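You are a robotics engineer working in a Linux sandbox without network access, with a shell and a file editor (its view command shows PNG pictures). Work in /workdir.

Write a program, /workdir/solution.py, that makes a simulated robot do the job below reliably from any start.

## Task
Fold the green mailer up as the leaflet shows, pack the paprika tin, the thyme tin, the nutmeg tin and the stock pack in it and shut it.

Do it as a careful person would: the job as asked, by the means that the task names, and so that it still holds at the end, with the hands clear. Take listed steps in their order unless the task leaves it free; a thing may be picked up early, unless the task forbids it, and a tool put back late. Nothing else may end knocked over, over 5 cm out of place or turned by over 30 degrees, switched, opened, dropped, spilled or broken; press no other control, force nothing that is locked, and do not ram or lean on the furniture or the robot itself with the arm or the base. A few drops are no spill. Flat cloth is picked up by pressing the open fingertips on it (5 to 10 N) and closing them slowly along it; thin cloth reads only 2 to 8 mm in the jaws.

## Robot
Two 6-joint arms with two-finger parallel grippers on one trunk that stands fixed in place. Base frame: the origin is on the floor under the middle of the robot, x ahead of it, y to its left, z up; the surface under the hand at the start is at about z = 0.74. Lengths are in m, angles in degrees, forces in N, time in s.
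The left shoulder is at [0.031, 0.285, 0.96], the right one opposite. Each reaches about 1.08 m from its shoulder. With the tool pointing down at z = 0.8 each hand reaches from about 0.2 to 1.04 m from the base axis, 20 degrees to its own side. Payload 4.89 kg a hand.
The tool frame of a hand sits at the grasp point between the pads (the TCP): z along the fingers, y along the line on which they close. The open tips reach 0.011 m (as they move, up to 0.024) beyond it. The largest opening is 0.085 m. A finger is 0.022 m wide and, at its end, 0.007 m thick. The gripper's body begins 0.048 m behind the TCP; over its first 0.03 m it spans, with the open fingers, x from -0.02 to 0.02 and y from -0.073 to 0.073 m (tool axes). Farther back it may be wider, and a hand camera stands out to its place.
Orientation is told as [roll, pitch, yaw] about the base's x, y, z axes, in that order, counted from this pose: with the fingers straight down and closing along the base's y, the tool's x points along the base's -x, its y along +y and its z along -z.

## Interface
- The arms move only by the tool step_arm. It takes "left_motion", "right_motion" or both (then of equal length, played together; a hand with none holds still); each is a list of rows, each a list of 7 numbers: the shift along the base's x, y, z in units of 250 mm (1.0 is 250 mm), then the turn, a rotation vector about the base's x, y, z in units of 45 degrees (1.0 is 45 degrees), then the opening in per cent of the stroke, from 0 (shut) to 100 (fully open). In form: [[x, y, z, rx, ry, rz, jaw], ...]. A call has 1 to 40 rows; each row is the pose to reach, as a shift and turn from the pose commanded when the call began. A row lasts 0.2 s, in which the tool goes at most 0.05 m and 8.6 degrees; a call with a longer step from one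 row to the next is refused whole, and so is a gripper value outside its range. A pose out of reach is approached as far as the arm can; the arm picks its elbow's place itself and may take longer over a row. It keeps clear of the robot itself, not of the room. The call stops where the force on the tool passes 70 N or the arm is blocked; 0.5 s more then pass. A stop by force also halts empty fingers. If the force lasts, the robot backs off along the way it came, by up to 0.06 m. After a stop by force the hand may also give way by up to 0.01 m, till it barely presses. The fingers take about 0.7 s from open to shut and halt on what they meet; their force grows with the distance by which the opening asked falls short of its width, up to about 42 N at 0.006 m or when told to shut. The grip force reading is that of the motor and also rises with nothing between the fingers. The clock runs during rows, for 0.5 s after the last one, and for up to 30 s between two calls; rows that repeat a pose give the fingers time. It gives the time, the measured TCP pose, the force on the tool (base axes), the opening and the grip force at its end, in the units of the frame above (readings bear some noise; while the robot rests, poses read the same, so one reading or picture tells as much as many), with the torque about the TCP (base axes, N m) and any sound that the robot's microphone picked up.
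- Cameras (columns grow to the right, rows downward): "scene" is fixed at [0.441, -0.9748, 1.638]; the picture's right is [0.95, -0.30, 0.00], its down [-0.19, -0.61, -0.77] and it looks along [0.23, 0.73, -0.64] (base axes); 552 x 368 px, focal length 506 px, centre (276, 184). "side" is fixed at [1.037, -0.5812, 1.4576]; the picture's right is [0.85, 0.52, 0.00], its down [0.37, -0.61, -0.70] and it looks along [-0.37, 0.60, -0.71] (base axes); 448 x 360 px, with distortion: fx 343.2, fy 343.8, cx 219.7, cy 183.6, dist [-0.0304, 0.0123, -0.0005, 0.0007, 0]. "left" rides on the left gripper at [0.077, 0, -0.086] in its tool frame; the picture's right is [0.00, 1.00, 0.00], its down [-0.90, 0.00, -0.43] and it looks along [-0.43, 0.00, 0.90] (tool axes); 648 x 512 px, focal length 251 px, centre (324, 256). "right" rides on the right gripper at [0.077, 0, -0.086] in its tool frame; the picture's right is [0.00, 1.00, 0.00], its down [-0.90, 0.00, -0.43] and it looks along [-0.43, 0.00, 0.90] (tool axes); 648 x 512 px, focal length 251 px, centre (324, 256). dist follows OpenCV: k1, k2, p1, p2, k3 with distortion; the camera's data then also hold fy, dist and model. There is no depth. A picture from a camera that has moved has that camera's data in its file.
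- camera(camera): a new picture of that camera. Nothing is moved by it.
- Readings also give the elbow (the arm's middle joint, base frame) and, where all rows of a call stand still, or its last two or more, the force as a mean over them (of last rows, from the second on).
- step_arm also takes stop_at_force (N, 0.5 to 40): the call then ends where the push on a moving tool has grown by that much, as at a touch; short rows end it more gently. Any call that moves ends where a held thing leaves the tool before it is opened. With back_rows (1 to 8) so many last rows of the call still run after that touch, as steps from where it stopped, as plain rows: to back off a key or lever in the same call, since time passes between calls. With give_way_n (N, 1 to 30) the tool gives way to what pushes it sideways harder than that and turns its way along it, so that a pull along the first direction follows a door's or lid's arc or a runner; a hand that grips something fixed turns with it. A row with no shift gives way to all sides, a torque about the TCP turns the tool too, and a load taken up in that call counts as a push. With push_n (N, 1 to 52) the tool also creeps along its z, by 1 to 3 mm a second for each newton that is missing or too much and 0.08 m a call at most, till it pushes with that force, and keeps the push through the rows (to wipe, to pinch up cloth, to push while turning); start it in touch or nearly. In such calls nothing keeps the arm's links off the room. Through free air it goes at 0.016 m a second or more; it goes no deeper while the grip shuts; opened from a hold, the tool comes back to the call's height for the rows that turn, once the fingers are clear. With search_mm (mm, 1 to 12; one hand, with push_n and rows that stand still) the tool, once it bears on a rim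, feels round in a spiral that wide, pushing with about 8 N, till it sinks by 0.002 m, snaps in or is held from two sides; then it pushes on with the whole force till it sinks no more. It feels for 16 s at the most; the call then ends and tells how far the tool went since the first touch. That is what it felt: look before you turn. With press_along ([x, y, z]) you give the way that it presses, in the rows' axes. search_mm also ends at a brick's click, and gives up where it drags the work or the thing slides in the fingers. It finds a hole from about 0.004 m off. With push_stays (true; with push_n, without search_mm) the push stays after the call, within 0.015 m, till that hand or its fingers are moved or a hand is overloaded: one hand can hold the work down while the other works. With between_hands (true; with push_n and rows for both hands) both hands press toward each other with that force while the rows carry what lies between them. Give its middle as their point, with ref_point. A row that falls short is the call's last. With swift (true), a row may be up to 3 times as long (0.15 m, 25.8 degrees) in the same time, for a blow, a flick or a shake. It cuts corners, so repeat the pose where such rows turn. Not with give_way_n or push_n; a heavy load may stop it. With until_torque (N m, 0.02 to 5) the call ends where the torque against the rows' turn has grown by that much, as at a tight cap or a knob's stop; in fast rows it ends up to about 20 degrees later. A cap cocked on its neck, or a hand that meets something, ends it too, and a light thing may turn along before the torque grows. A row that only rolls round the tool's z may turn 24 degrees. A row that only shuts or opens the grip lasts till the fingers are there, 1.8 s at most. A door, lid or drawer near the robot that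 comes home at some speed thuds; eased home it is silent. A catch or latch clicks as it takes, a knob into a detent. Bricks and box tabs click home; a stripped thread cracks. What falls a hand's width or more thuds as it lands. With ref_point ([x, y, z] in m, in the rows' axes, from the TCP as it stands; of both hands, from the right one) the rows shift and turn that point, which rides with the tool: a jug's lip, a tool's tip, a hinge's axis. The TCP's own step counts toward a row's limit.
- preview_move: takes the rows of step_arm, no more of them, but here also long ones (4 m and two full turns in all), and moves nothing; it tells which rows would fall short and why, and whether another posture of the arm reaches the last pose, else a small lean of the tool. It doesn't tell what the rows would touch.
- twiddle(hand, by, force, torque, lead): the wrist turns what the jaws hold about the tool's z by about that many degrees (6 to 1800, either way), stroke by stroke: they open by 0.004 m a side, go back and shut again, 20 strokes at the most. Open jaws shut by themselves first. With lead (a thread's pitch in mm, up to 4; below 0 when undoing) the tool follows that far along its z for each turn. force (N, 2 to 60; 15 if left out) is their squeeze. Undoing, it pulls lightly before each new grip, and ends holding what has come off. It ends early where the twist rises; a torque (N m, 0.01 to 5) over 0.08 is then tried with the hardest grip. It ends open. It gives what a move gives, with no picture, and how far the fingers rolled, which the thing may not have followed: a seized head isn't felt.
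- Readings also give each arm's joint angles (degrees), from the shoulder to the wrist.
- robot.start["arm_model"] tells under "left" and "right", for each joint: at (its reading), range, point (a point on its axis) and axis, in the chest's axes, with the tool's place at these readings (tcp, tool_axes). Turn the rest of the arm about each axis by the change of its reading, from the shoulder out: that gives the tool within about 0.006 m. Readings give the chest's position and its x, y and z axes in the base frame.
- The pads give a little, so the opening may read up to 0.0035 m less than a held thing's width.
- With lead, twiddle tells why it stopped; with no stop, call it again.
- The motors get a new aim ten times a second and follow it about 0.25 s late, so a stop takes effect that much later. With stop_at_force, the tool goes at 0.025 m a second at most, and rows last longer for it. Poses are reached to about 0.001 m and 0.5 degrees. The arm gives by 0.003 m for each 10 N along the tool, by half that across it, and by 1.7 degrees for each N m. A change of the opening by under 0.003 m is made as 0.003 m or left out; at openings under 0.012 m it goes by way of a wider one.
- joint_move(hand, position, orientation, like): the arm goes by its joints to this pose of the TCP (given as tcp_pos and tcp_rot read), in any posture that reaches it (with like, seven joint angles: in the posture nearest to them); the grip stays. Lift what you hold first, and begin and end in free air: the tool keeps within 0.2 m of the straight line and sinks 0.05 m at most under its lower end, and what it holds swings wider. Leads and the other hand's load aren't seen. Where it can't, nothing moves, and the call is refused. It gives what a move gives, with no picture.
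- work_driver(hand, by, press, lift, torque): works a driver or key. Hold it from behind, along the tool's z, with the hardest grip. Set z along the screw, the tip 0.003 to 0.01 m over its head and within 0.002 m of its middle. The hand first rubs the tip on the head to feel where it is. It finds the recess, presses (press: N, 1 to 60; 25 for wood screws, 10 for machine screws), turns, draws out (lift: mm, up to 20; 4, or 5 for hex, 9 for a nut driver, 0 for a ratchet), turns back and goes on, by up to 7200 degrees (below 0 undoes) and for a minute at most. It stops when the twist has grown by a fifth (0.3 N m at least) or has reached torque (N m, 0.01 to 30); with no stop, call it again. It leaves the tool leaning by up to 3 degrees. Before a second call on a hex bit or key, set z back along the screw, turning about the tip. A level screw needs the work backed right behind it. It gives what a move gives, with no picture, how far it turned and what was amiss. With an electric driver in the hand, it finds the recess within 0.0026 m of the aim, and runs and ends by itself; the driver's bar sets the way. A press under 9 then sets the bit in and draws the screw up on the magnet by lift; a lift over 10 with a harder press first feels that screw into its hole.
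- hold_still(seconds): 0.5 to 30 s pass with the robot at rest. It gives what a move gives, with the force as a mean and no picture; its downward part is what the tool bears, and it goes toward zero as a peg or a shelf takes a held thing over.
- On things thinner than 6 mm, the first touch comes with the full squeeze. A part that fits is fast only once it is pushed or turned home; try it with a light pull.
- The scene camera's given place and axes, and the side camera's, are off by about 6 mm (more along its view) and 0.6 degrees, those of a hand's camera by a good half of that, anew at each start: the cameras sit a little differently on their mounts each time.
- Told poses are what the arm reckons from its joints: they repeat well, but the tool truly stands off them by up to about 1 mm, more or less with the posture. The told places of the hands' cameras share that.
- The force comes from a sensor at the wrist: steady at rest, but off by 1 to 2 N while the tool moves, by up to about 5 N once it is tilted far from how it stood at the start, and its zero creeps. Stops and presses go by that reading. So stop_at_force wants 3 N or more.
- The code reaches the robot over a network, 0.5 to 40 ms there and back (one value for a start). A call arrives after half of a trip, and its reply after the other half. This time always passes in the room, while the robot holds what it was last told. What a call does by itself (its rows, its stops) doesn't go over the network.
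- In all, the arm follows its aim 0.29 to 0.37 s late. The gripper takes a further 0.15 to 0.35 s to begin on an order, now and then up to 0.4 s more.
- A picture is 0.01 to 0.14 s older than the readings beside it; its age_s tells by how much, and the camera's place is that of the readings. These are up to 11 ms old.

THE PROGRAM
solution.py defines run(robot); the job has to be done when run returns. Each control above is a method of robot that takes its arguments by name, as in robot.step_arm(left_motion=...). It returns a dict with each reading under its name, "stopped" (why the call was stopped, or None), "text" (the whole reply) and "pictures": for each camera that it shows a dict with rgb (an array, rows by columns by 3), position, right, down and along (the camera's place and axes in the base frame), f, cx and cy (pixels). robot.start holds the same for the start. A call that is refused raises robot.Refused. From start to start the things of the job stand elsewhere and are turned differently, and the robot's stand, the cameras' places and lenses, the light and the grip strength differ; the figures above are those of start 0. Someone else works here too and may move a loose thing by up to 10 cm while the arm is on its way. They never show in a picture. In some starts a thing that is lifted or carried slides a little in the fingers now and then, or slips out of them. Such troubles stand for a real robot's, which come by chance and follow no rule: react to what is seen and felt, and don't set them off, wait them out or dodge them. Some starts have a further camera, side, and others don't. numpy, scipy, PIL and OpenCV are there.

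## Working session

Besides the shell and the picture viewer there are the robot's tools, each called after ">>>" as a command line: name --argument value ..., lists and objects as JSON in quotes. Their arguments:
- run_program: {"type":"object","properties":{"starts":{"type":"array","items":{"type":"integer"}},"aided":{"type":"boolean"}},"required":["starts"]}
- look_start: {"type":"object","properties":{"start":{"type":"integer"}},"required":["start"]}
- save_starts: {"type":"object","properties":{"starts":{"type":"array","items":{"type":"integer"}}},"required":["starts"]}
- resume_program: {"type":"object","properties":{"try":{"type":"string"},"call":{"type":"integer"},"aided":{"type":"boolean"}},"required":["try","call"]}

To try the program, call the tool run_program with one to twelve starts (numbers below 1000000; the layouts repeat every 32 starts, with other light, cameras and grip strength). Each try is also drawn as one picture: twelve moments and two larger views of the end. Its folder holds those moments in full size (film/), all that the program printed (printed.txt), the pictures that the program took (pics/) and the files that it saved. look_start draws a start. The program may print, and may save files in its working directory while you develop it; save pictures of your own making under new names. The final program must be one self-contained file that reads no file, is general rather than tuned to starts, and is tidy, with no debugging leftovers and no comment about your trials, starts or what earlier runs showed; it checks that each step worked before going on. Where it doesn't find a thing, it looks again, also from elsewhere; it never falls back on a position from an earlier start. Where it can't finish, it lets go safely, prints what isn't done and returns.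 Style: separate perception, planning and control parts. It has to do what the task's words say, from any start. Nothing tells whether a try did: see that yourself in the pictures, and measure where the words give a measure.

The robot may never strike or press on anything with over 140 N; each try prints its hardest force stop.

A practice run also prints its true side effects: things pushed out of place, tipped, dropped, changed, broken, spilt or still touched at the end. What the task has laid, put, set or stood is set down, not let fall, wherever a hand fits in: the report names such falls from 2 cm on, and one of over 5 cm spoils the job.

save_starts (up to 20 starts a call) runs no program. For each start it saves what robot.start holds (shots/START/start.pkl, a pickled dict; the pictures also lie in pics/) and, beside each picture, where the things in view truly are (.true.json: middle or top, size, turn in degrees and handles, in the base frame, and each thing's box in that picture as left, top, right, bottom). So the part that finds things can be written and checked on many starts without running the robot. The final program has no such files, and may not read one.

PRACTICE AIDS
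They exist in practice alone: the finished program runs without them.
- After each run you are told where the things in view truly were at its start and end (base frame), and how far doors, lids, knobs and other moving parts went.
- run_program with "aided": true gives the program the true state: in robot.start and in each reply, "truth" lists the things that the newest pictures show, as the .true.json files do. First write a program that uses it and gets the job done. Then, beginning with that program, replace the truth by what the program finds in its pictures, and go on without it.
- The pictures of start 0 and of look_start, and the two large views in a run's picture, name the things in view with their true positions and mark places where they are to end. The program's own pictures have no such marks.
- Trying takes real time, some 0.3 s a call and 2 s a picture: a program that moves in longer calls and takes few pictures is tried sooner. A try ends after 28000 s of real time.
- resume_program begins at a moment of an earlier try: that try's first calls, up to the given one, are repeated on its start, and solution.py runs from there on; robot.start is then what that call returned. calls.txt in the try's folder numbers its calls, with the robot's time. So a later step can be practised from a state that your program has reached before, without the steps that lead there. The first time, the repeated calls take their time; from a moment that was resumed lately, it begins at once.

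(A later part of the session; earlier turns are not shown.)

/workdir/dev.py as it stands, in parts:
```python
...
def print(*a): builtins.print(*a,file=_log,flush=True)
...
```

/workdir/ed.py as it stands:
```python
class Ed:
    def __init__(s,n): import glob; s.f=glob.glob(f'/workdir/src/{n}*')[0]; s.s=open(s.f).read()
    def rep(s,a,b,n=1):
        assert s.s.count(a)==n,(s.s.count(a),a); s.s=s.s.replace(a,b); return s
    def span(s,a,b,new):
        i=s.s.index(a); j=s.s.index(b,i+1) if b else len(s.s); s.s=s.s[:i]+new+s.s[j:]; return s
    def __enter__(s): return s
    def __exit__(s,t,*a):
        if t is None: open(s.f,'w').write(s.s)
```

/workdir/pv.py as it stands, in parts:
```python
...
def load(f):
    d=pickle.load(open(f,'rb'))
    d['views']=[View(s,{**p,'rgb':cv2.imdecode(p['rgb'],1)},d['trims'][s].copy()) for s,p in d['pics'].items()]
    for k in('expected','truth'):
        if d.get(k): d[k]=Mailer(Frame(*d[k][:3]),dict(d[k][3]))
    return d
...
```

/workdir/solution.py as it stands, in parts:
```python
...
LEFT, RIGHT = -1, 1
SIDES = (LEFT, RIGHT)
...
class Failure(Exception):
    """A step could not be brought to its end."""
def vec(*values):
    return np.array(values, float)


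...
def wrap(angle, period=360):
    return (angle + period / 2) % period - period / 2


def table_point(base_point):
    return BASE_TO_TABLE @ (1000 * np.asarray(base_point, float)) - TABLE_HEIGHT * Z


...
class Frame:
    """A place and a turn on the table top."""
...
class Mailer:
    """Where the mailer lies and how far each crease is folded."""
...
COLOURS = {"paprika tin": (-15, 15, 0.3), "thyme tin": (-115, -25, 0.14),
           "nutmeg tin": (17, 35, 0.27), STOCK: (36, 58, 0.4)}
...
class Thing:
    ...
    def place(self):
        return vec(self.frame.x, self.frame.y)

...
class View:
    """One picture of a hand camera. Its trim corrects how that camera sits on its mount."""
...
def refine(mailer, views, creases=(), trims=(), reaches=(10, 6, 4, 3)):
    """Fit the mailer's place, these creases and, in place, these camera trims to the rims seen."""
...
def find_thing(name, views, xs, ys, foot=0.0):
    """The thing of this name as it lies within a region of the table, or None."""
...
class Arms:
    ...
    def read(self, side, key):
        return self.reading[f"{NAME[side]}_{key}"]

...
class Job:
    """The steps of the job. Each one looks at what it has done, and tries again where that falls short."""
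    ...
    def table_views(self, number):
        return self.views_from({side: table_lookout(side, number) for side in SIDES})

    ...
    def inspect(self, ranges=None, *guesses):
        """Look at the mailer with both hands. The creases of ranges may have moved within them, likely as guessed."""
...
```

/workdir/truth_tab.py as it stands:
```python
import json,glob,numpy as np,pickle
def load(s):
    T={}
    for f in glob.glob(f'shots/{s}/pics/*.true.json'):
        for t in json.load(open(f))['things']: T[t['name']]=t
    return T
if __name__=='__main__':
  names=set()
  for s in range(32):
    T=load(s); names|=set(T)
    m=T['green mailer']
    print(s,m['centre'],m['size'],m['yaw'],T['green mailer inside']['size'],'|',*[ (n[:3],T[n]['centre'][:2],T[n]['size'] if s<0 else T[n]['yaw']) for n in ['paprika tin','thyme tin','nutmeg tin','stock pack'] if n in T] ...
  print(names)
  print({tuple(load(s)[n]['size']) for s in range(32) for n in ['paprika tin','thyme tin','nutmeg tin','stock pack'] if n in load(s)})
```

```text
truly, at the end (base frame, m): green mailer middle [0.693, -0.014, 0.741], turned -85.0 degrees; paprika tin middle [0.71, 0.045, 0.753], turned -150.0 degrees; green mailer inside top [0.697, -0.014, 0.743], turned -85.0 degrees; nutmeg tin middle [0.674, -0.002, 0.753], turned 50.0 degrees; stock pack middle [0.727, -0.033, 0.752], turned 95.0 degrees; green mailer right wall top middle [0.702, -0.114, 0.8], turned to 86.8 degrees (shut 90.0, open 0.0); green mailer left wall top middle [0.684, 0.086, 0.8], turned to 87.9 degrees (shut 90.0, open 0.0); green mailer right front ear middle [0.669, -0.117, 0.77], turned to 89.5 degrees (shut 90.0, open 0.0); green mailer right outer wall middle [0.702, -0.117, 0.771], turned to 89.5 degrees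 (shut 90.0, open 0.0); green mailer left outer wall middle [0.683, 0.089, 0.771], turned to 89.5 degrees (shut 90.0, open 0.0); green mailer right lid wing middle [0.7, -0.104, 0.778], turned to 94.8 degrees (shut 90.0, open 0.0); green mailer right inner wall middle [0.701, -0.11, 0.771], turned to 92.5 degrees (shut 90.0, open 0.0); green mailer left lid wing middle [0.684, 0.076, 0.778], turned to 94.2 degrees (shut 90.0, open 0.0); green mailer left inner wall middle [0.684, 0.082, 0.771], turned to 91.4 degrees (shut 90.0, open 0.0); green mailer left front ear middle [0.651, 0.083, 0.77], turned to 89.5 degrees (shut 90.0, open 0.0); green mailer left back ear middle [0.716, 0.088, 0.769], turned to 89.5 degrees (shut 90.0, open 0.0)
truly, parts that move: green mailer tuck flap turns from 90 (shut) to 0 (open) degrees: -0 at the start, -0 to 107.2 on the way, 90.7 at the end; green mailer lid turns from 90 (shut) to 0 (open) degrees: -0 at the start, -0.4 to 88.9 on the way, 88.9 at the end; green mailer right lid wing turns from 90 (shut) to 0 (open) degrees: 0 at the start, 0 to 161.2 on the way, 94.8 at the end; green mailer left lid wing turns from 90 (shut) to 0 (open) degrees: 0 at the start, 0 to 160.5 on the way, 94.2 at the end; green mailer back wall turns from 90 (shut) to 0 (open) degrees: -0 at the start, -0 to 151.8 on the way, 91.1 at the end; green mailer left inner wall turns from 90 (shut) to 0 (open) degrees: 0 at the start, 0 to 110.2 on the way, 91.4 at the end; green mailer right back ear turns from 90 (shut) to 0 (open) degrees: 0 at the start, -41.4 to 151.7 on the way, 89.5 at the end; green mailer left wall top turns from 90 (shut) to 0 (open) degrees: 0 at the start, 0 to 99.5 on the way, 87.9 at the end
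The mailer is folded, packed and shut.

start 246: the program ran to its end; ended at 768 s after 413 calls; force stops 0; side effects: none; picture: runs/057_start246/film.png
truly, at the start (base frame, m): green mailer middle [0.629, 0.124, 0.741], turned -74.0 degrees; paprika tin middle [0.527, 0.406, 0.75], turned -158.0 degrees; green mailer inside top [0.633, 0.125, 0.743], turned -74.0 degrees; thyme tin middle [0.598, 0.5, 0.75], turned -138.0 degrees; nutmeg tin middle [0.52, -0.163, 0.75], turned 92.0 degrees; stock pack middle [0.611, -0.261, 0.749], turned -139.0 degrees; green mailer right inner wall middle [0.683, -0.065, 0.741], turned to 0.0 degrees (shut 90.0, open 0.0); green mailer right wall top middle [0.674, -0.034, 0.741], turned to 0.0 degrees (shut 90.0, open 0.0); green mailer right front ear middle [0.58, -0.021, 0.741], turned to -0.0 degrees (shut 90.0, open 0.0); green mailer right outer wall middle [0.665, -0.003, 0.741], turned to -0.0 degrees (shut 90.0, open 0.0); green mailer left inner wall middle [0.576, 0.314, 0.741], turned to 0.0 degrees (shut 90.0, open 0.0); green mailer left wall top middle [0.584, 0.283, 0.741], turned to 0.0 degrees (shut 90.0, open 0.0); green mailer right back ear middle [0.747, 0.027, 0.741], turned to 0.0 degrees (shut 90.0, open 0.0); green mailer left outer wall middle [0.593, 0.252, 0.741], turned to -0.0 degrees (shut 90.0, open 0.0); green mailer left front ear middle [0.511, 0.222, 0.741], turned to -0.0 degrees (shut 90.0, open 0.0); green mailer left back ear middle [0.678, 0.269, 0.741], turned to 0.0 degrees (shut 90.0, open 0.0)
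truly, at the end (base frame, m): green mailer middle [0.642, -0.014, 0.741], turned -85.0 degrees; paprika tin middle [0.66, 0.046, 0.753], turned -152.0 degrees; green mailer inside top [0.646, -0.013, 0.743], turned -85.0 degrees; thyme tin middle [0.632, -0.069, 0.753], turned -129.0 degrees; nutmeg tin middle [0.625, -0.001, 0.753], turned 98.0 degrees; stock pack middle [0.676, -0.031, 0.752], turned -84.0 degrees; green mailer right wall top middle [0.651, -0.113, 0.799], turned to 92.9 degrees (shut 90.0, open 0.0); green mailer left wall top middle [0.632, 0.086, 0.8], turned to 87.3 degrees (shut 90.0, open 0.0); green mailer right front ear middle [0.618, -0.116, 0.77], turned to 89.5 degrees (shut 90.0, open 0.0); green mailer right outer wall middle [0.651, -0.117, 0.771], turned to 89.5 degrees (shut 90.0, open 0.0); green mailer left outer wall middle [0.632, 0.09, 0.771], turned to 89.5 degrees (shut 90.0, open 0.0); green mailer right lid wing middle [0.65, -0.103, 0.778], turned to 96.7 degrees (shut 90.0, open 0.0); green mailer right inner wall middle [0.651, -0.109, 0.771], turned to 86.4 degrees (shut 90.0, open 0.0); green mailer left lid wing middle [0.632, 0.077, 0.778], turned to 93.3 degrees (shut 90.0, open 0.0); green mailer left inner wall middle [0.632, 0.082, 0.771], turned to 92.0 degrees (shut 90.0, open 0.0); green mailer left front ear middle [0.599, 0.083, 0.77], turned to 89.5 degrees (shut 90.0, open 0.0)
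truly, parts that move: green mailer right inner wall turns from 90 (shut) to 0 (open) degrees: 0 at the start, -0.1 to 110.4 on the way, 86.4 at the end; green mailer right wall top turns from 90 (shut) to 0 (open) degrees: 0 at the start, 0 to 99.3 on the way, 92.9 at the end; green mailer right front ear turns from 90 (shut) to 0 (open) degrees: -0 at the start, -50.5 to 152.7 on the way, 89.5 at the end; green mailer right outer wall turns from 90 (shut) to 0 (open) degrees: -0 at the start, -0 to 90.4 on the way, 89.5 at the end; green mailer left inner wall turns from 90 (shut) to 0 (open) degrees: 0 at the start, 0 to 102 on the way, 92 at the end; green mailer left wall top turns from 90 (shut) to 0 (open) degrees: 0 at the start, 0 to 99.5 on the way, 87.3 at the end; green mailer right back ear turns from 90 (shut) to 0 (open) degrees: 0 at the start, -47.9 to 152.8 on the way, 89.5 at the end; green mailer left outer wall turns from 90 (shut) to 0 (open) degrees: -0 at the start, -0.1 to 90.4 on the way, 89.5 at the end
The mailer is folded, packed and shut.

start 252: the program ran to its end; ended at 770 s after 437 calls; force stops 0; side effects: none; picture: runs/057_start252/film.png
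truly, at the start (base frame, m): green mailer middle [0.756, -0.096, 0.741], turned -72.0 degrees; paprika tin middle [0.76, 0.239, 0.75], turned -69.0 degrees; green mailer inside top [0.76, -0.094, 0.743], turned -72.0 degrees; thyme tin middle [0.862, 0.311, 0.75], turned -108.0 degrees; nutmeg tin middle [0.716, -0.344, 0.75], turned 36.0 degrees; stock pack middle [0.959, -0.276, 0.749], turned 94.0 degrees; green mailer right front ear middle [0.713, -0.242, 0.741], turned to -0.0 degrees (shut 90.0, open 0.0); green mailer left inner wall middle [0.695, 0.091, 0.741], turned to 0.0 degrees (shut 90.0, open 0.0); green mailer left wall top middle [0.705, 0.061, 0.741], turned to 0.0 degrees (shut 90.0, open 0.0); green mailer front wall middle [0.673, -0.123, 0.741], turned to 0.0 degrees (shut 90.0, open 0.0); green mailer left outer wall middle [0.715, 0.03, 0.741], turned to -0.0 degrees (shut 90.0, open 0.0); green mailer left back ear middle [0.799, 0.051, 0.741], turned to 0.0 degrees (shut 90.0, open 0.0); green mailer right wall top middle [0.807, -0.252, 0.741], turned to 0.0 degrees (shut 90.0, open 0.0); green mailer right outer wall middle [0.797, -0.222, 0.741], turned to -0.0 degrees (shut 90.0, open 0.0); green mailer right inner wall middle [0.817, -0.283, 0.741], turned to 0.0 degrees (shut 90.0, open 0.0); green mailer left front ear middle [0.634, -0.003, 0.741], turned to -0.0 degrees (shut 90.0, open 0.0)
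truly, at the end (base frame, m): green mailer middle [0.698, -0.013, 0.741], turned -85.0 degrees; paprika tin middle [0.717, 0.045, 0.753], turned -63.0 degrees; green mailer inside top [0.702, -0.012, 0.743], turned -85.0 degrees; thyme tin middle [0.685, -0.07, 0.753], turned -106.0 degrees; nutmeg tin middle [0.68, 0.0, 0.753], turned 41.0 degrees; stock pack middle [0.732, -0.031, 0.752], turned 95.0 degrees; green mailer right wall top middle [0.707, -0.112, 0.799], turned to 93.6 degrees (shut 90.0, open 0.0); green mailer left wall top middle [0.689, 0.087, 0.8], turned to 87.3 degrees (shut 90.0, open 0.0); green mailer right front ear middle [0.674, -0.115, 0.77], turned to 89.5 degrees (shut 90.0, open 0.0); green mailer right outer wall middle [0.708, -0.116, 0.771], turned to 89.5 degrees (shut 90.0, open 0.0); green mailer right lid wing middle [0.706, -0.102, 0.778], turned to 95.0 degrees (shut 90.0, open 0.0); green mailer left outer wall middle [0.689, 0.09, 0.771], turned to 89.5 degrees (shut 90.0, open 0.0); green mailer right inner wall middle [0.707, -0.109, 0.771], turned to 85.7 degrees (shut 90.0, open 0.0); green mailer left lid wing middle [0.69, 0.078, 0.778], turned to 93.1 degrees (shut 90.0, open 0.0); green mailer left inner wall middle [0.69, 0.083, 0.771], turned to 92.0 degrees (shut 90.0, open 0.0); green mailer left front ear middle [0.656, 0.084, 0.77], turned to 89.5 degrees (shut 90.0, open 0.0)
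truly, parts that move: green mailer right front ear turns from 90 (shut) to 0 (open) degrees: -0 at the start, -45 to 152.9 on the way, 89.5 at the end; green mailer left inner wall turns from 90 (shut) to 0 (open) degrees: 0 at the start, 0 to 110 on the way, 92 at the end; green mailer left wall top turns from 90 (shut) to 0 (open) degrees: 0 at the start, 0 to 99.5 on the way, 87.3 at the end; green mailer front wall turns from 90 (shut) to 0 (open) degrees: 0 at the start, -3.6 to 151 on the way, 89.3 at the end; green mailer left outer wall turns from 90 (shut) to 0 (open) degrees: -0 at the start, -0.1 to 90.4 on the way, 89.5 at the end; green mailer left back ear turns from 90 (shut) to 0 (open) degrees: 0 at the start, -39.7 to 150.7 on the way, 89.5 at the end; green mailer right wall top turns from 90 (shut) to 0 (open) degrees: 0 at the start, 0 to 99 on the way, 93.6 at the end; green mailer right outer wall turns from 90 (shut) to 0 (open) degrees: -0 at the start, -0 to 90.5 on the way, 89.5 at the end
The mailer is folded, packed and shut.

start 256: the program ran to its end; ended at 833 s after 465 calls; force stops 0; side effects: none; picture: runs/057_start256/film.png
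truly, at the start (base frame, m): green mailer middle [0.7, 0.005, 0.741], turned 102.0 degrees; paprika tin middle [0.631, 0.327, 0.75], turned -159.0 degrees; green mailer inside top [0.696, 0.004, 0.743], turned 102.0 degrees; thyme tin middle [0.558, 0.188, 0.75], turned 96.0 degrees; nutmeg tin middle [0.606, -0.256, 0.75], turned 178.0 degrees; stock pack middle [0.867, -0.296, 0.749], turned -102.0 degrees; green mailer right inner wall middle [0.66, 0.198, 0.741], turned to 0.0 degrees (shut 90.0, open 0.0); green mailer right wall top middle [0.666, 0.167, 0.741], turned to 0.0 degrees (shut 90.0, open 0.0); green mailer right outer wall middle [0.673, 0.135, 0.741], turned to -0.0 degrees (shut 90.0, open 0.0); green mailer right front ear middle [0.759, 0.146, 0.741], turned to -0.0 degrees (shut 90.0, open 0.0); green mailer left inner wall middle [0.74, -0.187, 0.741], turned to 0.0 degrees (shut 90.0, open 0.0); green mailer right back ear middle [0.589, 0.111, 0.741], turned to 0.0 degrees (shut 90.0, open 0.0); green mailer left wall top middle [0.734, -0.156, 0.741], turned to 0.0 degrees (shut 90.0, open 0.0); green mailer left back ear middle [0.641, -0.136, 0.741], turned to 0.0 degrees (shut 90.0, open 0.0); green mailer left lid wing middle [0.551, -0.142, 0.741], turned to 0.0 degrees (shut 90.0, open 0.0); green mailer left outer wall middle [0.727, -0.124, 0.741], turned to -0.0 degrees (shut 90.0, open 0.0)
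truly, at the end (base frame, m): green mailer middle [0.634, -0.012, 0.741], turned -84.0 degrees; paprika tin middle [0.651, 0.045, 0.753], turned -149.0 degrees; green mailer inside top [0.638, -0.012, 0.743], turned -84.0 degrees; thyme tin middle [0.622, -0.072, 0.753], turned 105.0 degrees; nutmeg tin middle [0.619, -0.002, 0.753], turned -179.0 degrees; stock pack middle [0.67, -0.032, 0.752], turned -84.0 degrees; green mailer right wall top middle [0.644, -0.112, 0.8], turned to 81.0 degrees (shut 90.0, open 0.0); green mailer left wall top middle [0.624, 0.087, 0.799], turned to 93.7 degrees (shut 90.0, open 0.0); green mailer right front ear middle [0.611, -0.115, 0.77], turned to 89.5 degrees (shut 90.0, open 0.0); green mailer right outer wall middle [0.644, -0.115, 0.771], turned to 89.6 degrees (shut 90.0, open 0.0); green mailer left outer wall middle [0.624, 0.091, 0.771], turned to 89.5 degrees (shut 90.0, open 0.0); green mailer right lid wing middle [0.643, -0.103, 0.777], turned to 93.0 degrees (shut 90.0, open 0.0); green mailer right inner wall middle [0.644, -0.108, 0.772], turned to 98.2 degrees (shut 90.0, open 0.0); green mailer left lid wing middle [0.625, 0.077, 0.778], turned to 94.9 degrees (shut 90.0, open 0.0); green mailer left inner wall middle [0.625, 0.083, 0.771], turned to 85.6 degrees (shut 90.0, open 0.0); green mailer left front ear middle [0.591, 0.084, 0.77], turned to 89.5 degrees (shut 90.0, open 0.0)
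truly, parts that move: green mailer right inner wall turns from 90 (shut) to 0 (open) degrees: 0 at the start, 0 to 108.8 on the way, 98.2 at the end; green mailer right wall top turns from 90 (shut) to 0 (open) degrees: 0 at the start, 0 to 99.2 on the way, 81 at the end; green mailer right outer wall turns from 90 (shut) to 0 (open) degrees: -0 at the start, -0 to 90.5 on the way, 89.6 at the end; green mailer right front ear turns from 90 (shut) to 0 (open) degrees: -0 at the start, -49 to 152.1 on the way, 89.5 at the end; green mailer left inner wall turns from 90 (shut) to 0 (open) degrees: 0 at the start, 0 to 109 on the way, 85.6 at the end; green mailer right back ear turns from 90 (shut) to 0 (open) degrees: 0 at the start, -43 to 150.8 on the way, 89.5 at the end; green mailer left wall top turns from 90 (shut) to 0 (open) degrees: 0 at the start, 0 to 99.6 on the way, 93.7 at the end; green mailer left back ear turns from 90 (shut) to 0 (open) degrees: 0 at the start, -43 to 152.9 on the way, 89.5 at the end
The mailer is folded, packed and shut.

start 259: the program ran to its end; ended at 118 s after 84 calls; force stops 0; side effects: none; picture: runs/057_start259/film.png
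truly, at the start (base frame, m): green mailer middle [0.623, -0.003, 0.741], turned -78.0 degrees; paprika tin middle [0.607, 0.338, 0.75], turned 129.0 degrees; green mailer inside top [0.627, -0.002, 0.743], turned -78.0 degrees; thyme tin middle [0.691, 0.388, 0.75], turned 69.0 degrees; nutmeg tin middle [0.655, -0.339, 0.75], turned -47.0 degrees; stock pack middle [0.785, -0.2, 0.749], turned -22.0 degrees; green mailer right front ear middle [0.566, -0.145, 0.741], turned to -0.0 degrees (shut 90.0, open 0.0); green mailer right outer wall middle [0.652, -0.132, 0.741], turned to -0.0 degrees (shut 90.0, open 0.0); green mailer right wall top middle [0.659, -0.164, 0.741], turned to 0.0 degrees (shut 90.0, open 0.0); green mailer right inner wall middle [0.666, -0.195, 0.741], turned to 0.0 degrees (shut 90.0, open 0.0); green mailer front wall middle [0.538, -0.022, 0.741], turned to 0.0 degrees (shut 90.0, open 0.0); green mailer left inner wall middle [0.581, 0.189, 0.741], turned to 0.0 degrees (shut 90.0, open 0.0); green mailer left wall top middle [0.588, 0.158, 0.741], turned to 0.0 degrees (shut 90.0, open 0.0); green mailer left front ear middle [0.512, 0.101, 0.741], turned to -0.0 degrees (shut 90.0, open 0.0); green mailer left outer wall middle [0.595, 0.126, 0.741], turned to -0.0 degrees (shut 90.0, open 0.0); green mailer right back ear middle [0.735, -0.107, 0.741], turned to 0.0 degrees (shut 90.0, open 0.0)
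truly, at the end (base frame, m): green mailer middle [0.623, -0.003, 0.741], turned -78.0 degrees; paprika tin middle [0.607, 0.338, 0.75], turned 129.0 degrees; green mailer inside top [0.627, -0.002, 0.743], turned -78.0 degrees; thyme tin middle [0.691, 0.388, 0.75], turned 69.0 degrees; nutmeg tin middle [0.66, -0.372, 0.75], turned -46.0 degrees; stock pack middle [0.781, -0.372, 0.749], turned -90.0 degrees; green mailer right inner wall middle [0.666, -0.195, 0.741], turned to 0.0 degrees (shut 90.0, open 0.0); green mailer right wall top middle [0.659, -0.164, 0.741], turned to 0.0 degrees (shut 90.0, open 0.0); green mailer right outer wall middle [0.652, -0.132, 0.741], turned to -0.0 degrees (shut 90.0, open 0.0); green mailer right back ear middle [0.735, -0.107, 0.741], turned to 0.0 degrees (shut 90.0, open 0.0); green mailer right front ear middle [0.566, -0.145, 0.741], turned to -0.0 degrees (shut 90.0, open 0.0); green mailer right lid wing middle [0.819, -0.076, 0.741], turned to 0.0 degrees (shut 90.0, open 0.0); green mailer back wall middle [0.709, 0.016, 0.741], turned to -0.0 degrees (shut 90.0, open 0.0); green mailer lid middle [0.794, 0.034, 0.741], turned to -0.0 degrees (shut 90.0, open 0.0); green mailer front wall middle [0.538, -0.022, 0.741], turned to 0.0 degrees (shut 90.0, open 0.0); green mailer tuck flap middle [0.875, 0.052, 0.741], turned to -0.0 degrees (shut 90.0, open 0.0)
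truly, parts that move: green mailer right front ear turns from 90 (shut) to 0 (open) degrees: -0 at the start, -0 to -0 on the way, -0 at the end; green mailer right outer wall turns from 90 (shut) to 0 (open) degrees: -0 at the start, -0 to -0 on the way, -0 at the end; green mailer right wall top turns from 90 (shut) to 0 (open) degrees: 0 at the start, 0 to 0 on the way, 0 at the end; green mailer right inner wall turns from 90 (shut) to 0 (open) degrees: 0 at the start, 0 to 0 on the way, 0 at the end; green mailer front wall turns from 90 (shut) to 0 (open) degrees: 0 at the start, 0 to 0 on the way, 0 at the end; green mailer left inner wall turns from 90 (shut) to 0 (open) degrees: 0 at the start, 0 to 0 on the way, 0 at the end; green mailer left wall top turns from 90 (shut) to 0 (open) degrees: 0 at the start, 0 to 0 on the way, 0 at the end; green mailer left front ear turns from 90 (shut) to 0 (open) degrees: -0 at the start, -0 to -0 on the way, -0 at the end
Stopped, as the nutmeg tin cannot be gripped. Not done: make room on the table; fold up the back wall; fold up the front wall; fold in the ears; roll in the side walls; move the box on to the table; pack the things; fold the lid's tuck and wings; shut the lid.

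start 275: the program ran to its end; ended at 776 s after 439 calls; force stops 0; side effects: none; picture: runs/057_start275/film.png
truly, at the start (base frame, m): green mailer middle [0.665, 0.111, 0.741], turned -133.0 degrees; paprika tin middle [0.556, 0.296, 0.75], turned 98.0 degrees; green mailer inside top [0.668, 0.109, 0.743], turned -133.0 degrees; thyme tin middle [0.74, 0.396, 0.75], turned -78.0 degrees; nutmeg tin middle [0.546, -0.263, 0.75], turned 112.0 degrees; stock pack middle [0.688, -0.341, 0.749], turned 154.0 degrees; green mailer front wall middle [0.601, 0.172, 0.741], turned to 0.0 degrees (shut 90.0, open 0.0); green mailer left front ear middle [0.688, 0.262, 0.741], turned to -0.0 degrees (shut 90.0, open 0.0); green mailer right inner wall middle [0.53, -0.032, 0.741], turned to 0.0 degrees (shut 90.0, open 0.0); green mailer right wall top middle [0.551, -0.009, 0.741], turned to 0.0 degrees (shut 90.0, open 0.0); green mailer right front ear middle [0.515, 0.079, 0.741], turned to -0.0 degrees (shut 90.0, open 0.0); green mailer right back ear middle [0.641, -0.04, 0.741], turned to 0.0 degrees (shut 90.0, open 0.0); green mailer left outer wall middle [0.756, 0.208, 0.741], turned to -0.0 degrees (shut 90.0, open 0.0); green mailer right lid wing middle [0.715, -0.092, 0.741], turned to 0.0 degrees (shut 90.0, open 0.0); green mailer right outer wall middle [0.574, 0.015, 0.741], turned to -0.0 degrees (shut 90.0, open 0.0); green mailer left wall top middle [0.778, 0.231, 0.741], turned to 0.0 degrees (shut 90.0, open 0.0)
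truly, at the end (base frame, m): green mailer middle [0.64, -0.014, 0.741], turned -85.0 degrees; paprika tin middle [0.659, 0.045, 0.753], turned 102.0 degrees; green mailer inside top [0.644, -0.014, 0.743], turned -85.0 degrees; thyme tin middle [0.628, -0.07, 0.753], turned -76.0 degrees; nutmeg tin middle [0.623, -0.002, 0.753], turned 117.0 degrees; stock pack middle [0.676, -0.031, 0.752], turned 95.0 degrees; green mailer right wall top middle [0.649, -0.114, 0.8], turned to 85.7 degrees (shut 90.0, open 0.0); green mailer left wall top middle [0.631, 0.086, 0.8], turned to 90.4 degrees (shut 90.0, open 0.0); green mailer right front ear middle [0.616, -0.117, 0.769], turned to 89.5 degrees (shut 90.0, open 0.0); green mailer right outer wall middle [0.649, -0.117, 0.771], turned to 89.5 degrees (shut 90.0, open 0.0); green mailer left outer wall middle [0.631, 0.089, 0.771], turned to 89.5 degrees (shut 90.0, open 0.0); green mailer right lid wing middle [0.648, -0.104, 0.778], turned to 93.5 degrees (shut 90.0, open 0.0); green mailer right inner wall middle [0.649, -0.11, 0.772], turned to 93.6 degrees (shut 90.0, open 0.0); green mailer left lid wing middle [0.632, 0.076, 0.778], turned to 93.3 degrees (shut 90.0, open 0.0); green mailer left inner wall middle [0.632, 0.082, 0.771], turned to 88.9 degrees (shut 90.0, open 0.0); green mailer left front ear middle [0.598, 0.083, 0.769], turned to 89.5 degrees (shut 90.0, open 0.0)
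truly, parts that move: green mailer front wall turns from 90 (shut) to 0 (open) degrees: 0 at the start, -3.4 to 152.6 on the way, 89.4 at the end; green mailer left front ear turns from 90 (shut) to 0 (open) degrees: -0 at the start, -50.8 to 153.6 on the way, 89.5 at the end; green mailer right inner wall turns from 90 (shut) to 0 (open) degrees: 0 at the start, 0 to 109.4 on the way, 93.6 at the end; green mailer right wall top turns from 90 (shut) to 0 (open) degrees: 0 at the start, 0 to 99.1 on the way, 85.7 at the end; green mailer right front ear turns from 90 (shut) to 0 (open) degrees: -0 at the start, -50.8 to 154.3 on the way, 89.5 at the end; green mailer right back ear turns from 90 (shut) to 0 (open) degrees: 0 at the start, -43.2 to 151.9 on the way, 89.5 at the end; green mailer left outer wall turns from 90 (shut) to 0 (open) degrees: -0 at the start, -0.1 to 90.4 on the way, 89.5 at the end; green mailer right lid wing turns from 90 (shut) to 0 (open) degrees: 0 at the start, 0 to 159 on the way, 93.5 at the end
The mailer is folded, packed and shut.

start 290: the program ran to its end; ended at 767 s after 424 calls; force stops 0; side effects: none; picture: runs/057_start290/film.png
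truly, at the start (base frame, m): green mailer middle [0.682, -0.027, 0.741], turned -97.0 degrees; paprika tin middle [0.677, 0.262, 0.75], turned 154.0 degrees; green mailer inside top [0.686, -0.027, 0.743], turned -97.0 degrees; thyme tin middle [0.657, 0.419, 0.75], turned 49.0 degrees; nutmeg tin middle [0.783, -0.282, 0.75], turned 177.0 degrees; stock pack middle [0.667, -0.312, 0.749], turned -114.0 degrees; green mailer right inner wall middle [0.66, -0.222, 0.741], turned to 0.0 degrees (shut 90.0, open 0.0); green mailer right front ear middle [0.582, -0.142, 0.741], turned to -0.0 degrees (shut 90.0, open 0.0); green mailer right wall top middle [0.663, -0.191, 0.741], turned to 0.0 degrees (shut 90.0, open 0.0); green mailer right outer wall middle [0.667, -0.158, 0.741], turned to -0.0 degrees (shut 90.0, open 0.0); green mailer left front ear middle [0.611, 0.108, 0.741], turned to -0.0 degrees (shut 90.0, open 0.0); green mailer right back ear middle [0.754, -0.162, 0.741], turned to 0.0 degrees (shut 90.0, open 0.0); green mailer left wall top middle [0.701, 0.137, 0.741], turned to 0.0 degrees (shut 90.0, open 0.0); green mailer left inner wall middle [0.705, 0.169, 0.741], turned to 0.0 degrees (shut 90.0, open 0.0); green mailer left outer wall middle [0.697, 0.105, 0.741], turned to -0.0 degrees (shut 90.0, open 0.0); green mailer front wall middle [0.595, -0.017, 0.741], turned to 0.0 degrees (shut 90.0, open 0.0)
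truly, at the end (base frame, m): green mailer middle [0.648, -0.013, 0.741], turned -85.0 degrees; paprika tin middle [0.667, 0.045, 0.753], turned 155.0 degrees; green mailer inside top [0.652, -0.013, 0.743], turned -85.0 degrees; thyme tin middle [0.634, -0.071, 0.753], turned 50.0 degrees; nutmeg tin middle [0.631, -0.001, 0.753], turned -179.0 degrees; stock pack middle [0.683, -0.031, 0.752], turned -85.0 degrees; green mailer right wall top middle [0.657, -0.113, 0.799], turned to 91.5 degrees (shut 90.0, open 0.0); green mailer left wall top middle [0.639, 0.087, 0.799], turned to 93.7 degrees (shut 90.0, open 0.0); green mailer right front ear middle [0.624, -0.116, 0.77], turned to 89.5 degrees (shut 90.0, open 0.0); green mailer right outer wall middle [0.658, -0.116, 0.771], turned to 89.5 degrees (shut 90.0, open 0.0); green mailer left outer wall middle [0.639, 0.09, 0.771], turned to 89.5 degrees (shut 90.0, open 0.0); green mailer right lid wing middle [0.656, -0.103, 0.778], turned to 95.9 degrees (shut 90.0, open 0.0); green mailer right inner wall middle [0.657, -0.109, 0.771], turned to 87.8 degrees (shut 90.0, open 0.0); green mailer left lid wing middle [0.64, 0.077, 0.778], turned to 93.3 degrees (shut 90.0, open 0.0); green mailer left inner wall middle [0.64, 0.083, 0.771], turned to 85.6 degrees (shut 90.0, open 0.0); green mailer left front ear middle [0.606, 0.084, 0.77], turned to 89.5 degrees (shut 90.0, open 0.0)
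truly, parts that move: green mailer right inner wall turns from 90 (shut) to 0 (open) degrees: 0 at the start, 0 to 108.2 on the way, 87.8 at the end; green mailer right front ear turns from 90 (shut) to 0 (open) degrees: -0 at the start, -47.7 to 151.5 on the way, 89.5 at the end; green mailer right wall top turns from 90 (shut) to 0 (open) degrees: 0 at the start, 0 to 99 on the way, 91.5 at the end; green mailer right outer wall turns from 90 (shut) to 0 (open) degrees: -0 at the start, -0 to 90.5 on the way, 89.5 at the end; green mailer left front ear turns from 90 (shut) to 0 (open) degrees: -0 at the start, -47.7 to 152.2 on the way, 89.5 at the end; green mailer right back ear turns from 90 (shut) to 0 (open) degrees: 0 at the start, -37.5 to 152.3 on the way, 89.5 at the end; green mailer left wall top turns from 90 (shut) to 0 (open) degrees: 0 at the start, -0.1 to 99.6 on the way, 93.7 at the end; green mailer left inner wall turns from 90 (shut) to 0 (open) degrees: 0 at the start, 0 to 109.4 on the way, 85.6 at the end
The mailer is folded, packed and shut.
```

```bash
cd /workdir; awk '{printf "%s:%s:%s ", $1,$2,substr($4,1,3)}' runs/057_start259/calls.txt; echo; python3 - <<'E'
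import json,glob
for f in sorted(glob.glob('/workdir/runs/057_start259/pics/*_right.json'))[7:]:
    d=json.load(open(f)); print(f[-14:-5],d['position'],d['right'])
E
```

```text
1:3.4:ste 2:3.4:cam 3:3.4:cam 4:7.8:ste 5:7.8:cam 6:7.8:cam 7:21.8:ste 8:21.8:cam 9:21.9:cam 10:24.6:ste 11:24.6:cam 12:24.6:cam 13:27.9:ste 14:28.0:cam 15:28.0:cam 16:31.3:ste 17:31.4:cam 18:31.4:cam 19:37.2:pre 20:39.1:ste 21:39.1:cam 22:40.5:ste 23:42.2:ste 24:44.2:ste 25:45.7:ste 26:47.7:ste 27:49.4:ste 28:50.4:ste 29:50.5:pre 30:52.5:ste 31:52.6:cam 32:54.0:ste 33:55.7:ste 34:57.6:ste 35:60.5:ste 36:62.5:ste 37:63.9:ste 38:65.0:ste 39:70.5:ste 40:70.5:cam 41:70.6:cam 42:71.2:pre 43:74.5:ste 44:74.5:cam 45:74.6:pre 46:75.9:ste 47:75.9:cam 48:76.1:pre 49:78.3:ste 50:78.4:cam 51:78.5:pre 52:79.8:ste 53:79.8:cam 54:79.9:pre 55:81.0:ste 56:81.0:cam 57:82.6:ste 58:84.3:ste 59:86.4:ste 60:88.3:ste 61:90.1:ste 62:92.0:ste 63:94.1:ste 64:96.0:ste 65:97.2:ste 66:97.2:pre 67:99.0:ste 68:99.0:cam 69:99.1:pre 70:100.2:ste 71:100.2:cam 72:101.6:ste 73:103.2:ste 74:105.3:ste 75:107.0:ste 76:109.1:ste 77:111.0:ste 78:113.0:ste 79:114.9:ste 80:116.2:ste 81:116.2:pre 82:117.5:ste 83:117.5:cam 84:118.5:ste 
025_right [0.5776, -0.3353, 0.9497] [0.0042, 1.0, -0.0002]
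037_right [0.71, -0.1697, 0.9506] [0.3672, 0.9301, 0.0004]
050_right [0.73, -0.3085, 1.1067] [-1.0, -0.0017, 0.0026]
```

View /workdir/runs/057_start259/film.png

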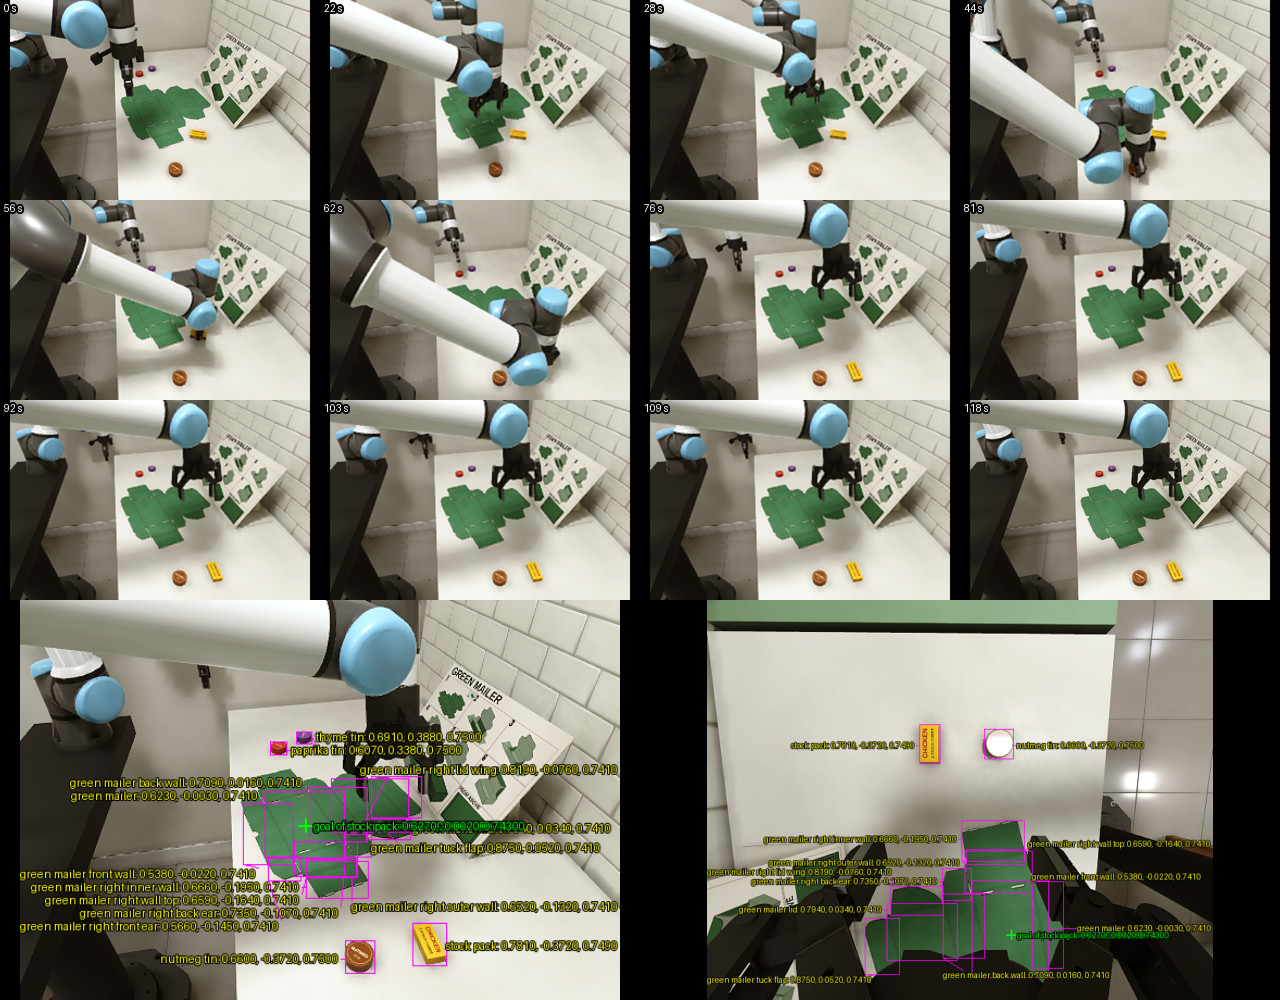

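```bash
cd /workdir && ls runs/057_start259/pics/*.png | sed 's/.*\///' | tr '\n' ' '; python3 - <<'E'
import glob,cv2,numpy as np,json
fs=[f for f in sorted(glob.glob('/workdir/runs/057_start259/pics/*.png')) if int(f[-20:].split('/')[-1][:3])>=45][:6]
print(fs)
ims=[cv2.resize(cv2.imread(f),(432,341)) for f in fs]
cv2.imwrite('/workdir/pics/m.png',np.vstack([np.hstack(ims[:3]),np.hstack(ims[3:6])]))
for f in fs: print(json.load(open(f[:-3]+'json'))['position'])
E
```

```text
000_left.png 000_right.png 000_scene.png 000_side.png 002_left.png 003_right.png 006_left.png 007_right.png 010_left.png 011_right.png 013_left.png 014_right.png 017_left.png 018_right.png 020_left.png 021_right.png 025_right.png 037_right.png 049_left.png 050_right.png 053_left.png 057_left.png 060_left.png 063_left.png 067_left.png 082_left.png 085_left.png 100_left.png ['/workdir/runs/057_start259/pics/049_left.png', '/workdir/runs/057_start259/pics/050_right.png', '/workdir/runs/057_start259/pics/053_left.png', '/workdir/runs/057_start259/pics/057_left.png', '/workdir/runs/057_start259/pics/060_left.png', '/workdir/runs/057_start259/pics/063_left.png']
[0.7286, 0.3093, 1.1081]
[0.73, -0.3085, 1.1067]
[0.3689, 0.2151, 0.9503]
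[0.322, 0.2695, 0.9506]
[0.3511, 0.517, 0.9502]
[0.3377, 0.5653, 0.9502]
```

View /workdir/pics/m.png

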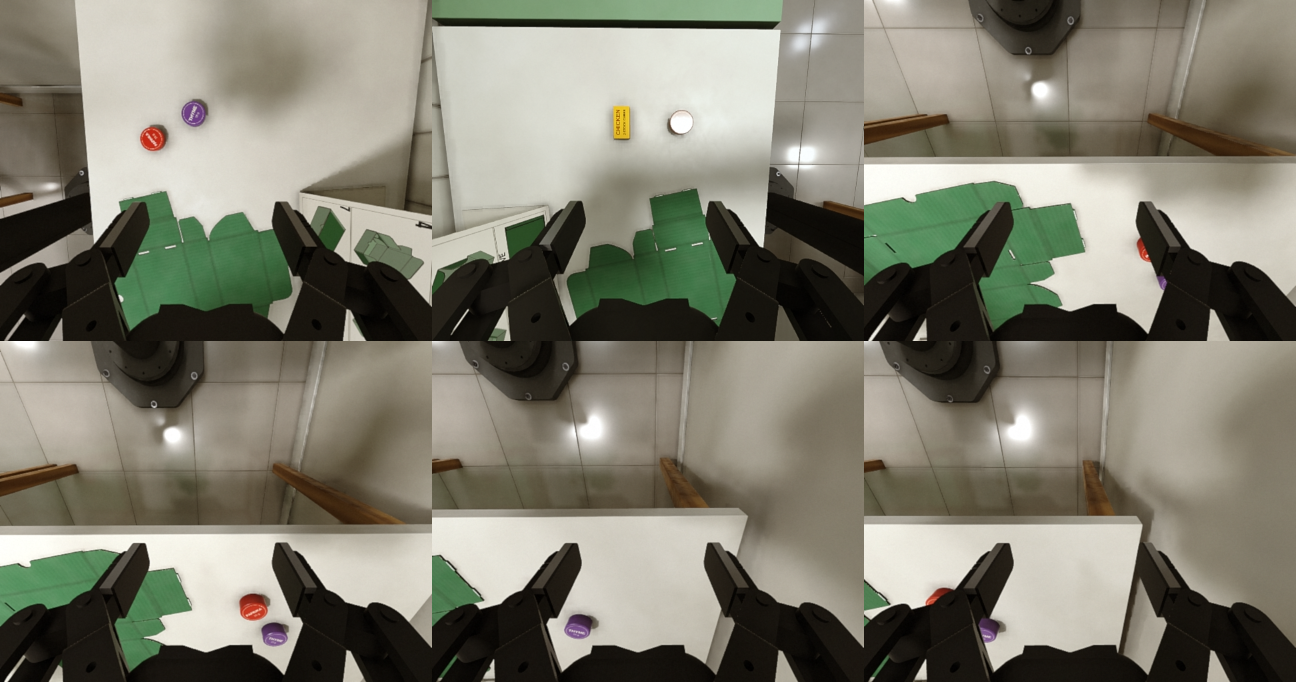

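```bash
cd /workdir && python3 - <<'E'
from ed import Ed
with Ed(4) as e:
    e.span('''    def find_things(self, names, views=()):''','''    def inspect(self''','''    def find_on_table(self, name, views, near=None):
        """The thing as the views show it, anywhere on the table or only near a place."""
        low, high = vec(-620, self.edge.y + 20), vec(560, self.edge.y + 460)
        if near is not None:
            low, high = np.maximum(low, near - 140), np.minimum(high, near + 140)
        return find_thing(name, views, *zip(low, high))

    def find_things(self, names, views=()):
        """Find these things on the table. Glare may hide one, so views are added till all outlines are clear."""
        views = list(views)
        for number in (0, 2, 3, 1):
            if number or not views:
                views += self.table_views(number)
            seen = {name: self.find_on_table(name, views) for name in names}
            self.things.update({name: thing for name, thing in seen.items() if thing})
            names = [name for name, thing in seen.items() if not (thing and thing.sure)]
            if not names:
                return
        for name in names:
            if not seen[name]:
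                raise Failure(f"the {name} is not to be seen")

''')
    e.rep('''            seen = find_thing(name, views, *((middle - 140, middle + 140) for middle in thing.place))
            if seen is None:
''','''            seen = self.find_on_table(name, views, thing.place)
            if seen is None or not seen.sure and np.linalg.norm(seen.place - thing.place) > 60:
''')
E
./build && awk 'length>120{print FILENAME": "FNR": "length}' solution.py
cat > ft.py <<'E'
# offline: survey sightings from the pictures of unaided runs (trims refitted), against the truth of the layout
import sys,glob,json
exec(''.join(open(f'/workdir/src/{n}.py').read() for n in ('1_geometry','2_perception','3_planning','4_control')))
from truth_tab import load
from multiprocessing import Pool
EDGES=[507,607,558,461,458,602,509,508,553,509,559,461,460,555,509,554,502,560,462,460,603,559,458,556,511,555,507,508,608,557,556,558]
def one(d):
    n=int(d.split('start')[1]); T=load(n%32); trims={s:np.zeros(6) for s in SIDES}; views=[]
    for f in sorted(glob.glob(d+'/pics/*.png')):
        side={'left':LEFT,'right':RIGHT}.get(f.split('_')[-1][:-4])
        if side and len(views)<14: views.append(View(side,{**json.load(open(f[:-3]+'json')),'rgb':cv2.imread(f)[...,::-1]},trims[side]))
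    m=T['green mailer']; ml=Mailer(Frame(*table_point(m['centre'])[:2],wrap(m['yaw']+90)))
    ml=refine(ml,views[:6],trims=list(trims.values())); refine(ml,views[6:],trims=list(trims.values()))
    job=Job.__new__(Job); job.edge=Frame(15,EDGES[n%32],0); s='%d:'%n
    for vs in (views[2:4],views[2:6]):
        for name in COLOURS:
            g=job.find_on_table(name,vs); e=np.linalg.norm(g.place-table_point(T[name]['centre'])[:2]) if g else -1
            if not g or not g.sure or e>6: s+=' %s/%d=%.0f%s'%(name[:3],len(vs),e,'' if g and g.sure else '?')
    return s
with Pool(4) as p: print('; '.join(p.map(one,sorted(d for g in sys.argv[1:] for d in glob.glob('runs/'+g)))))
E
python3 ft.py '049_*' '050_*' '057_*'
```

```text
35: nut/2=-1?; 44: sto/2=8?; 66: sto/2=36?; 70: pap/2=-1? thy/2=11?; 71:; 73: nut/2=2?; 74: pap/2=7? sto/2=-1?; 77: pap/2=7? nut/2=-1? nut/4=9?; 78:; 81: nut/2=-1? sto/2=-1? nut/4=14? sto/4=7?; 84: nut/2=2? sto/2=13?; 87: sto/2=26? sto/4=12?; 101: sto/2=28? sto/4=28?; 108: sto/2=13?; 117: pap/2=3? nut/2=2?; 120: nut/2=1?; 121: sto/2=-1? sto/4=15?; 122: thy/2=-1? nut/2=-1? sto/2=5? sto/4=14?; 123: nut/2=-1? nut/4=5?; 125: thy/2=12? sto/2=0?; 126: sto/2=51?; 127: pap/2=12?; 129: thy/2=9? sto/2=4?; 132: sto/2=30? sto/4=21?; 228: sto/2=29? sto/4=47?; 232: sto/2=12? sto/4=4?; 235: pap/2=9? nut/2=10? sto/2=20?; 239: pap/2=-1? nut/2=3?; 240: pap/2=-1? nut/2=3? sto/2=-1? pap/4=29?; 244:; 246: nut/2=-1? sto/2=6? nut/4=14?; 252: nut/2=-1? nut/4=8?; 256: thy/2=-1? nut/2=5? nut/4=9?; 259: nut/2=-1? sto/2=9?; 275: nut/2=4? sto/2=48? sto/4=6?; 290: sto/2=32?
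```

```bash
cd /workdir && ./build dev "DEV.update(stop=2)" && echo ok
```

```text
ok
```

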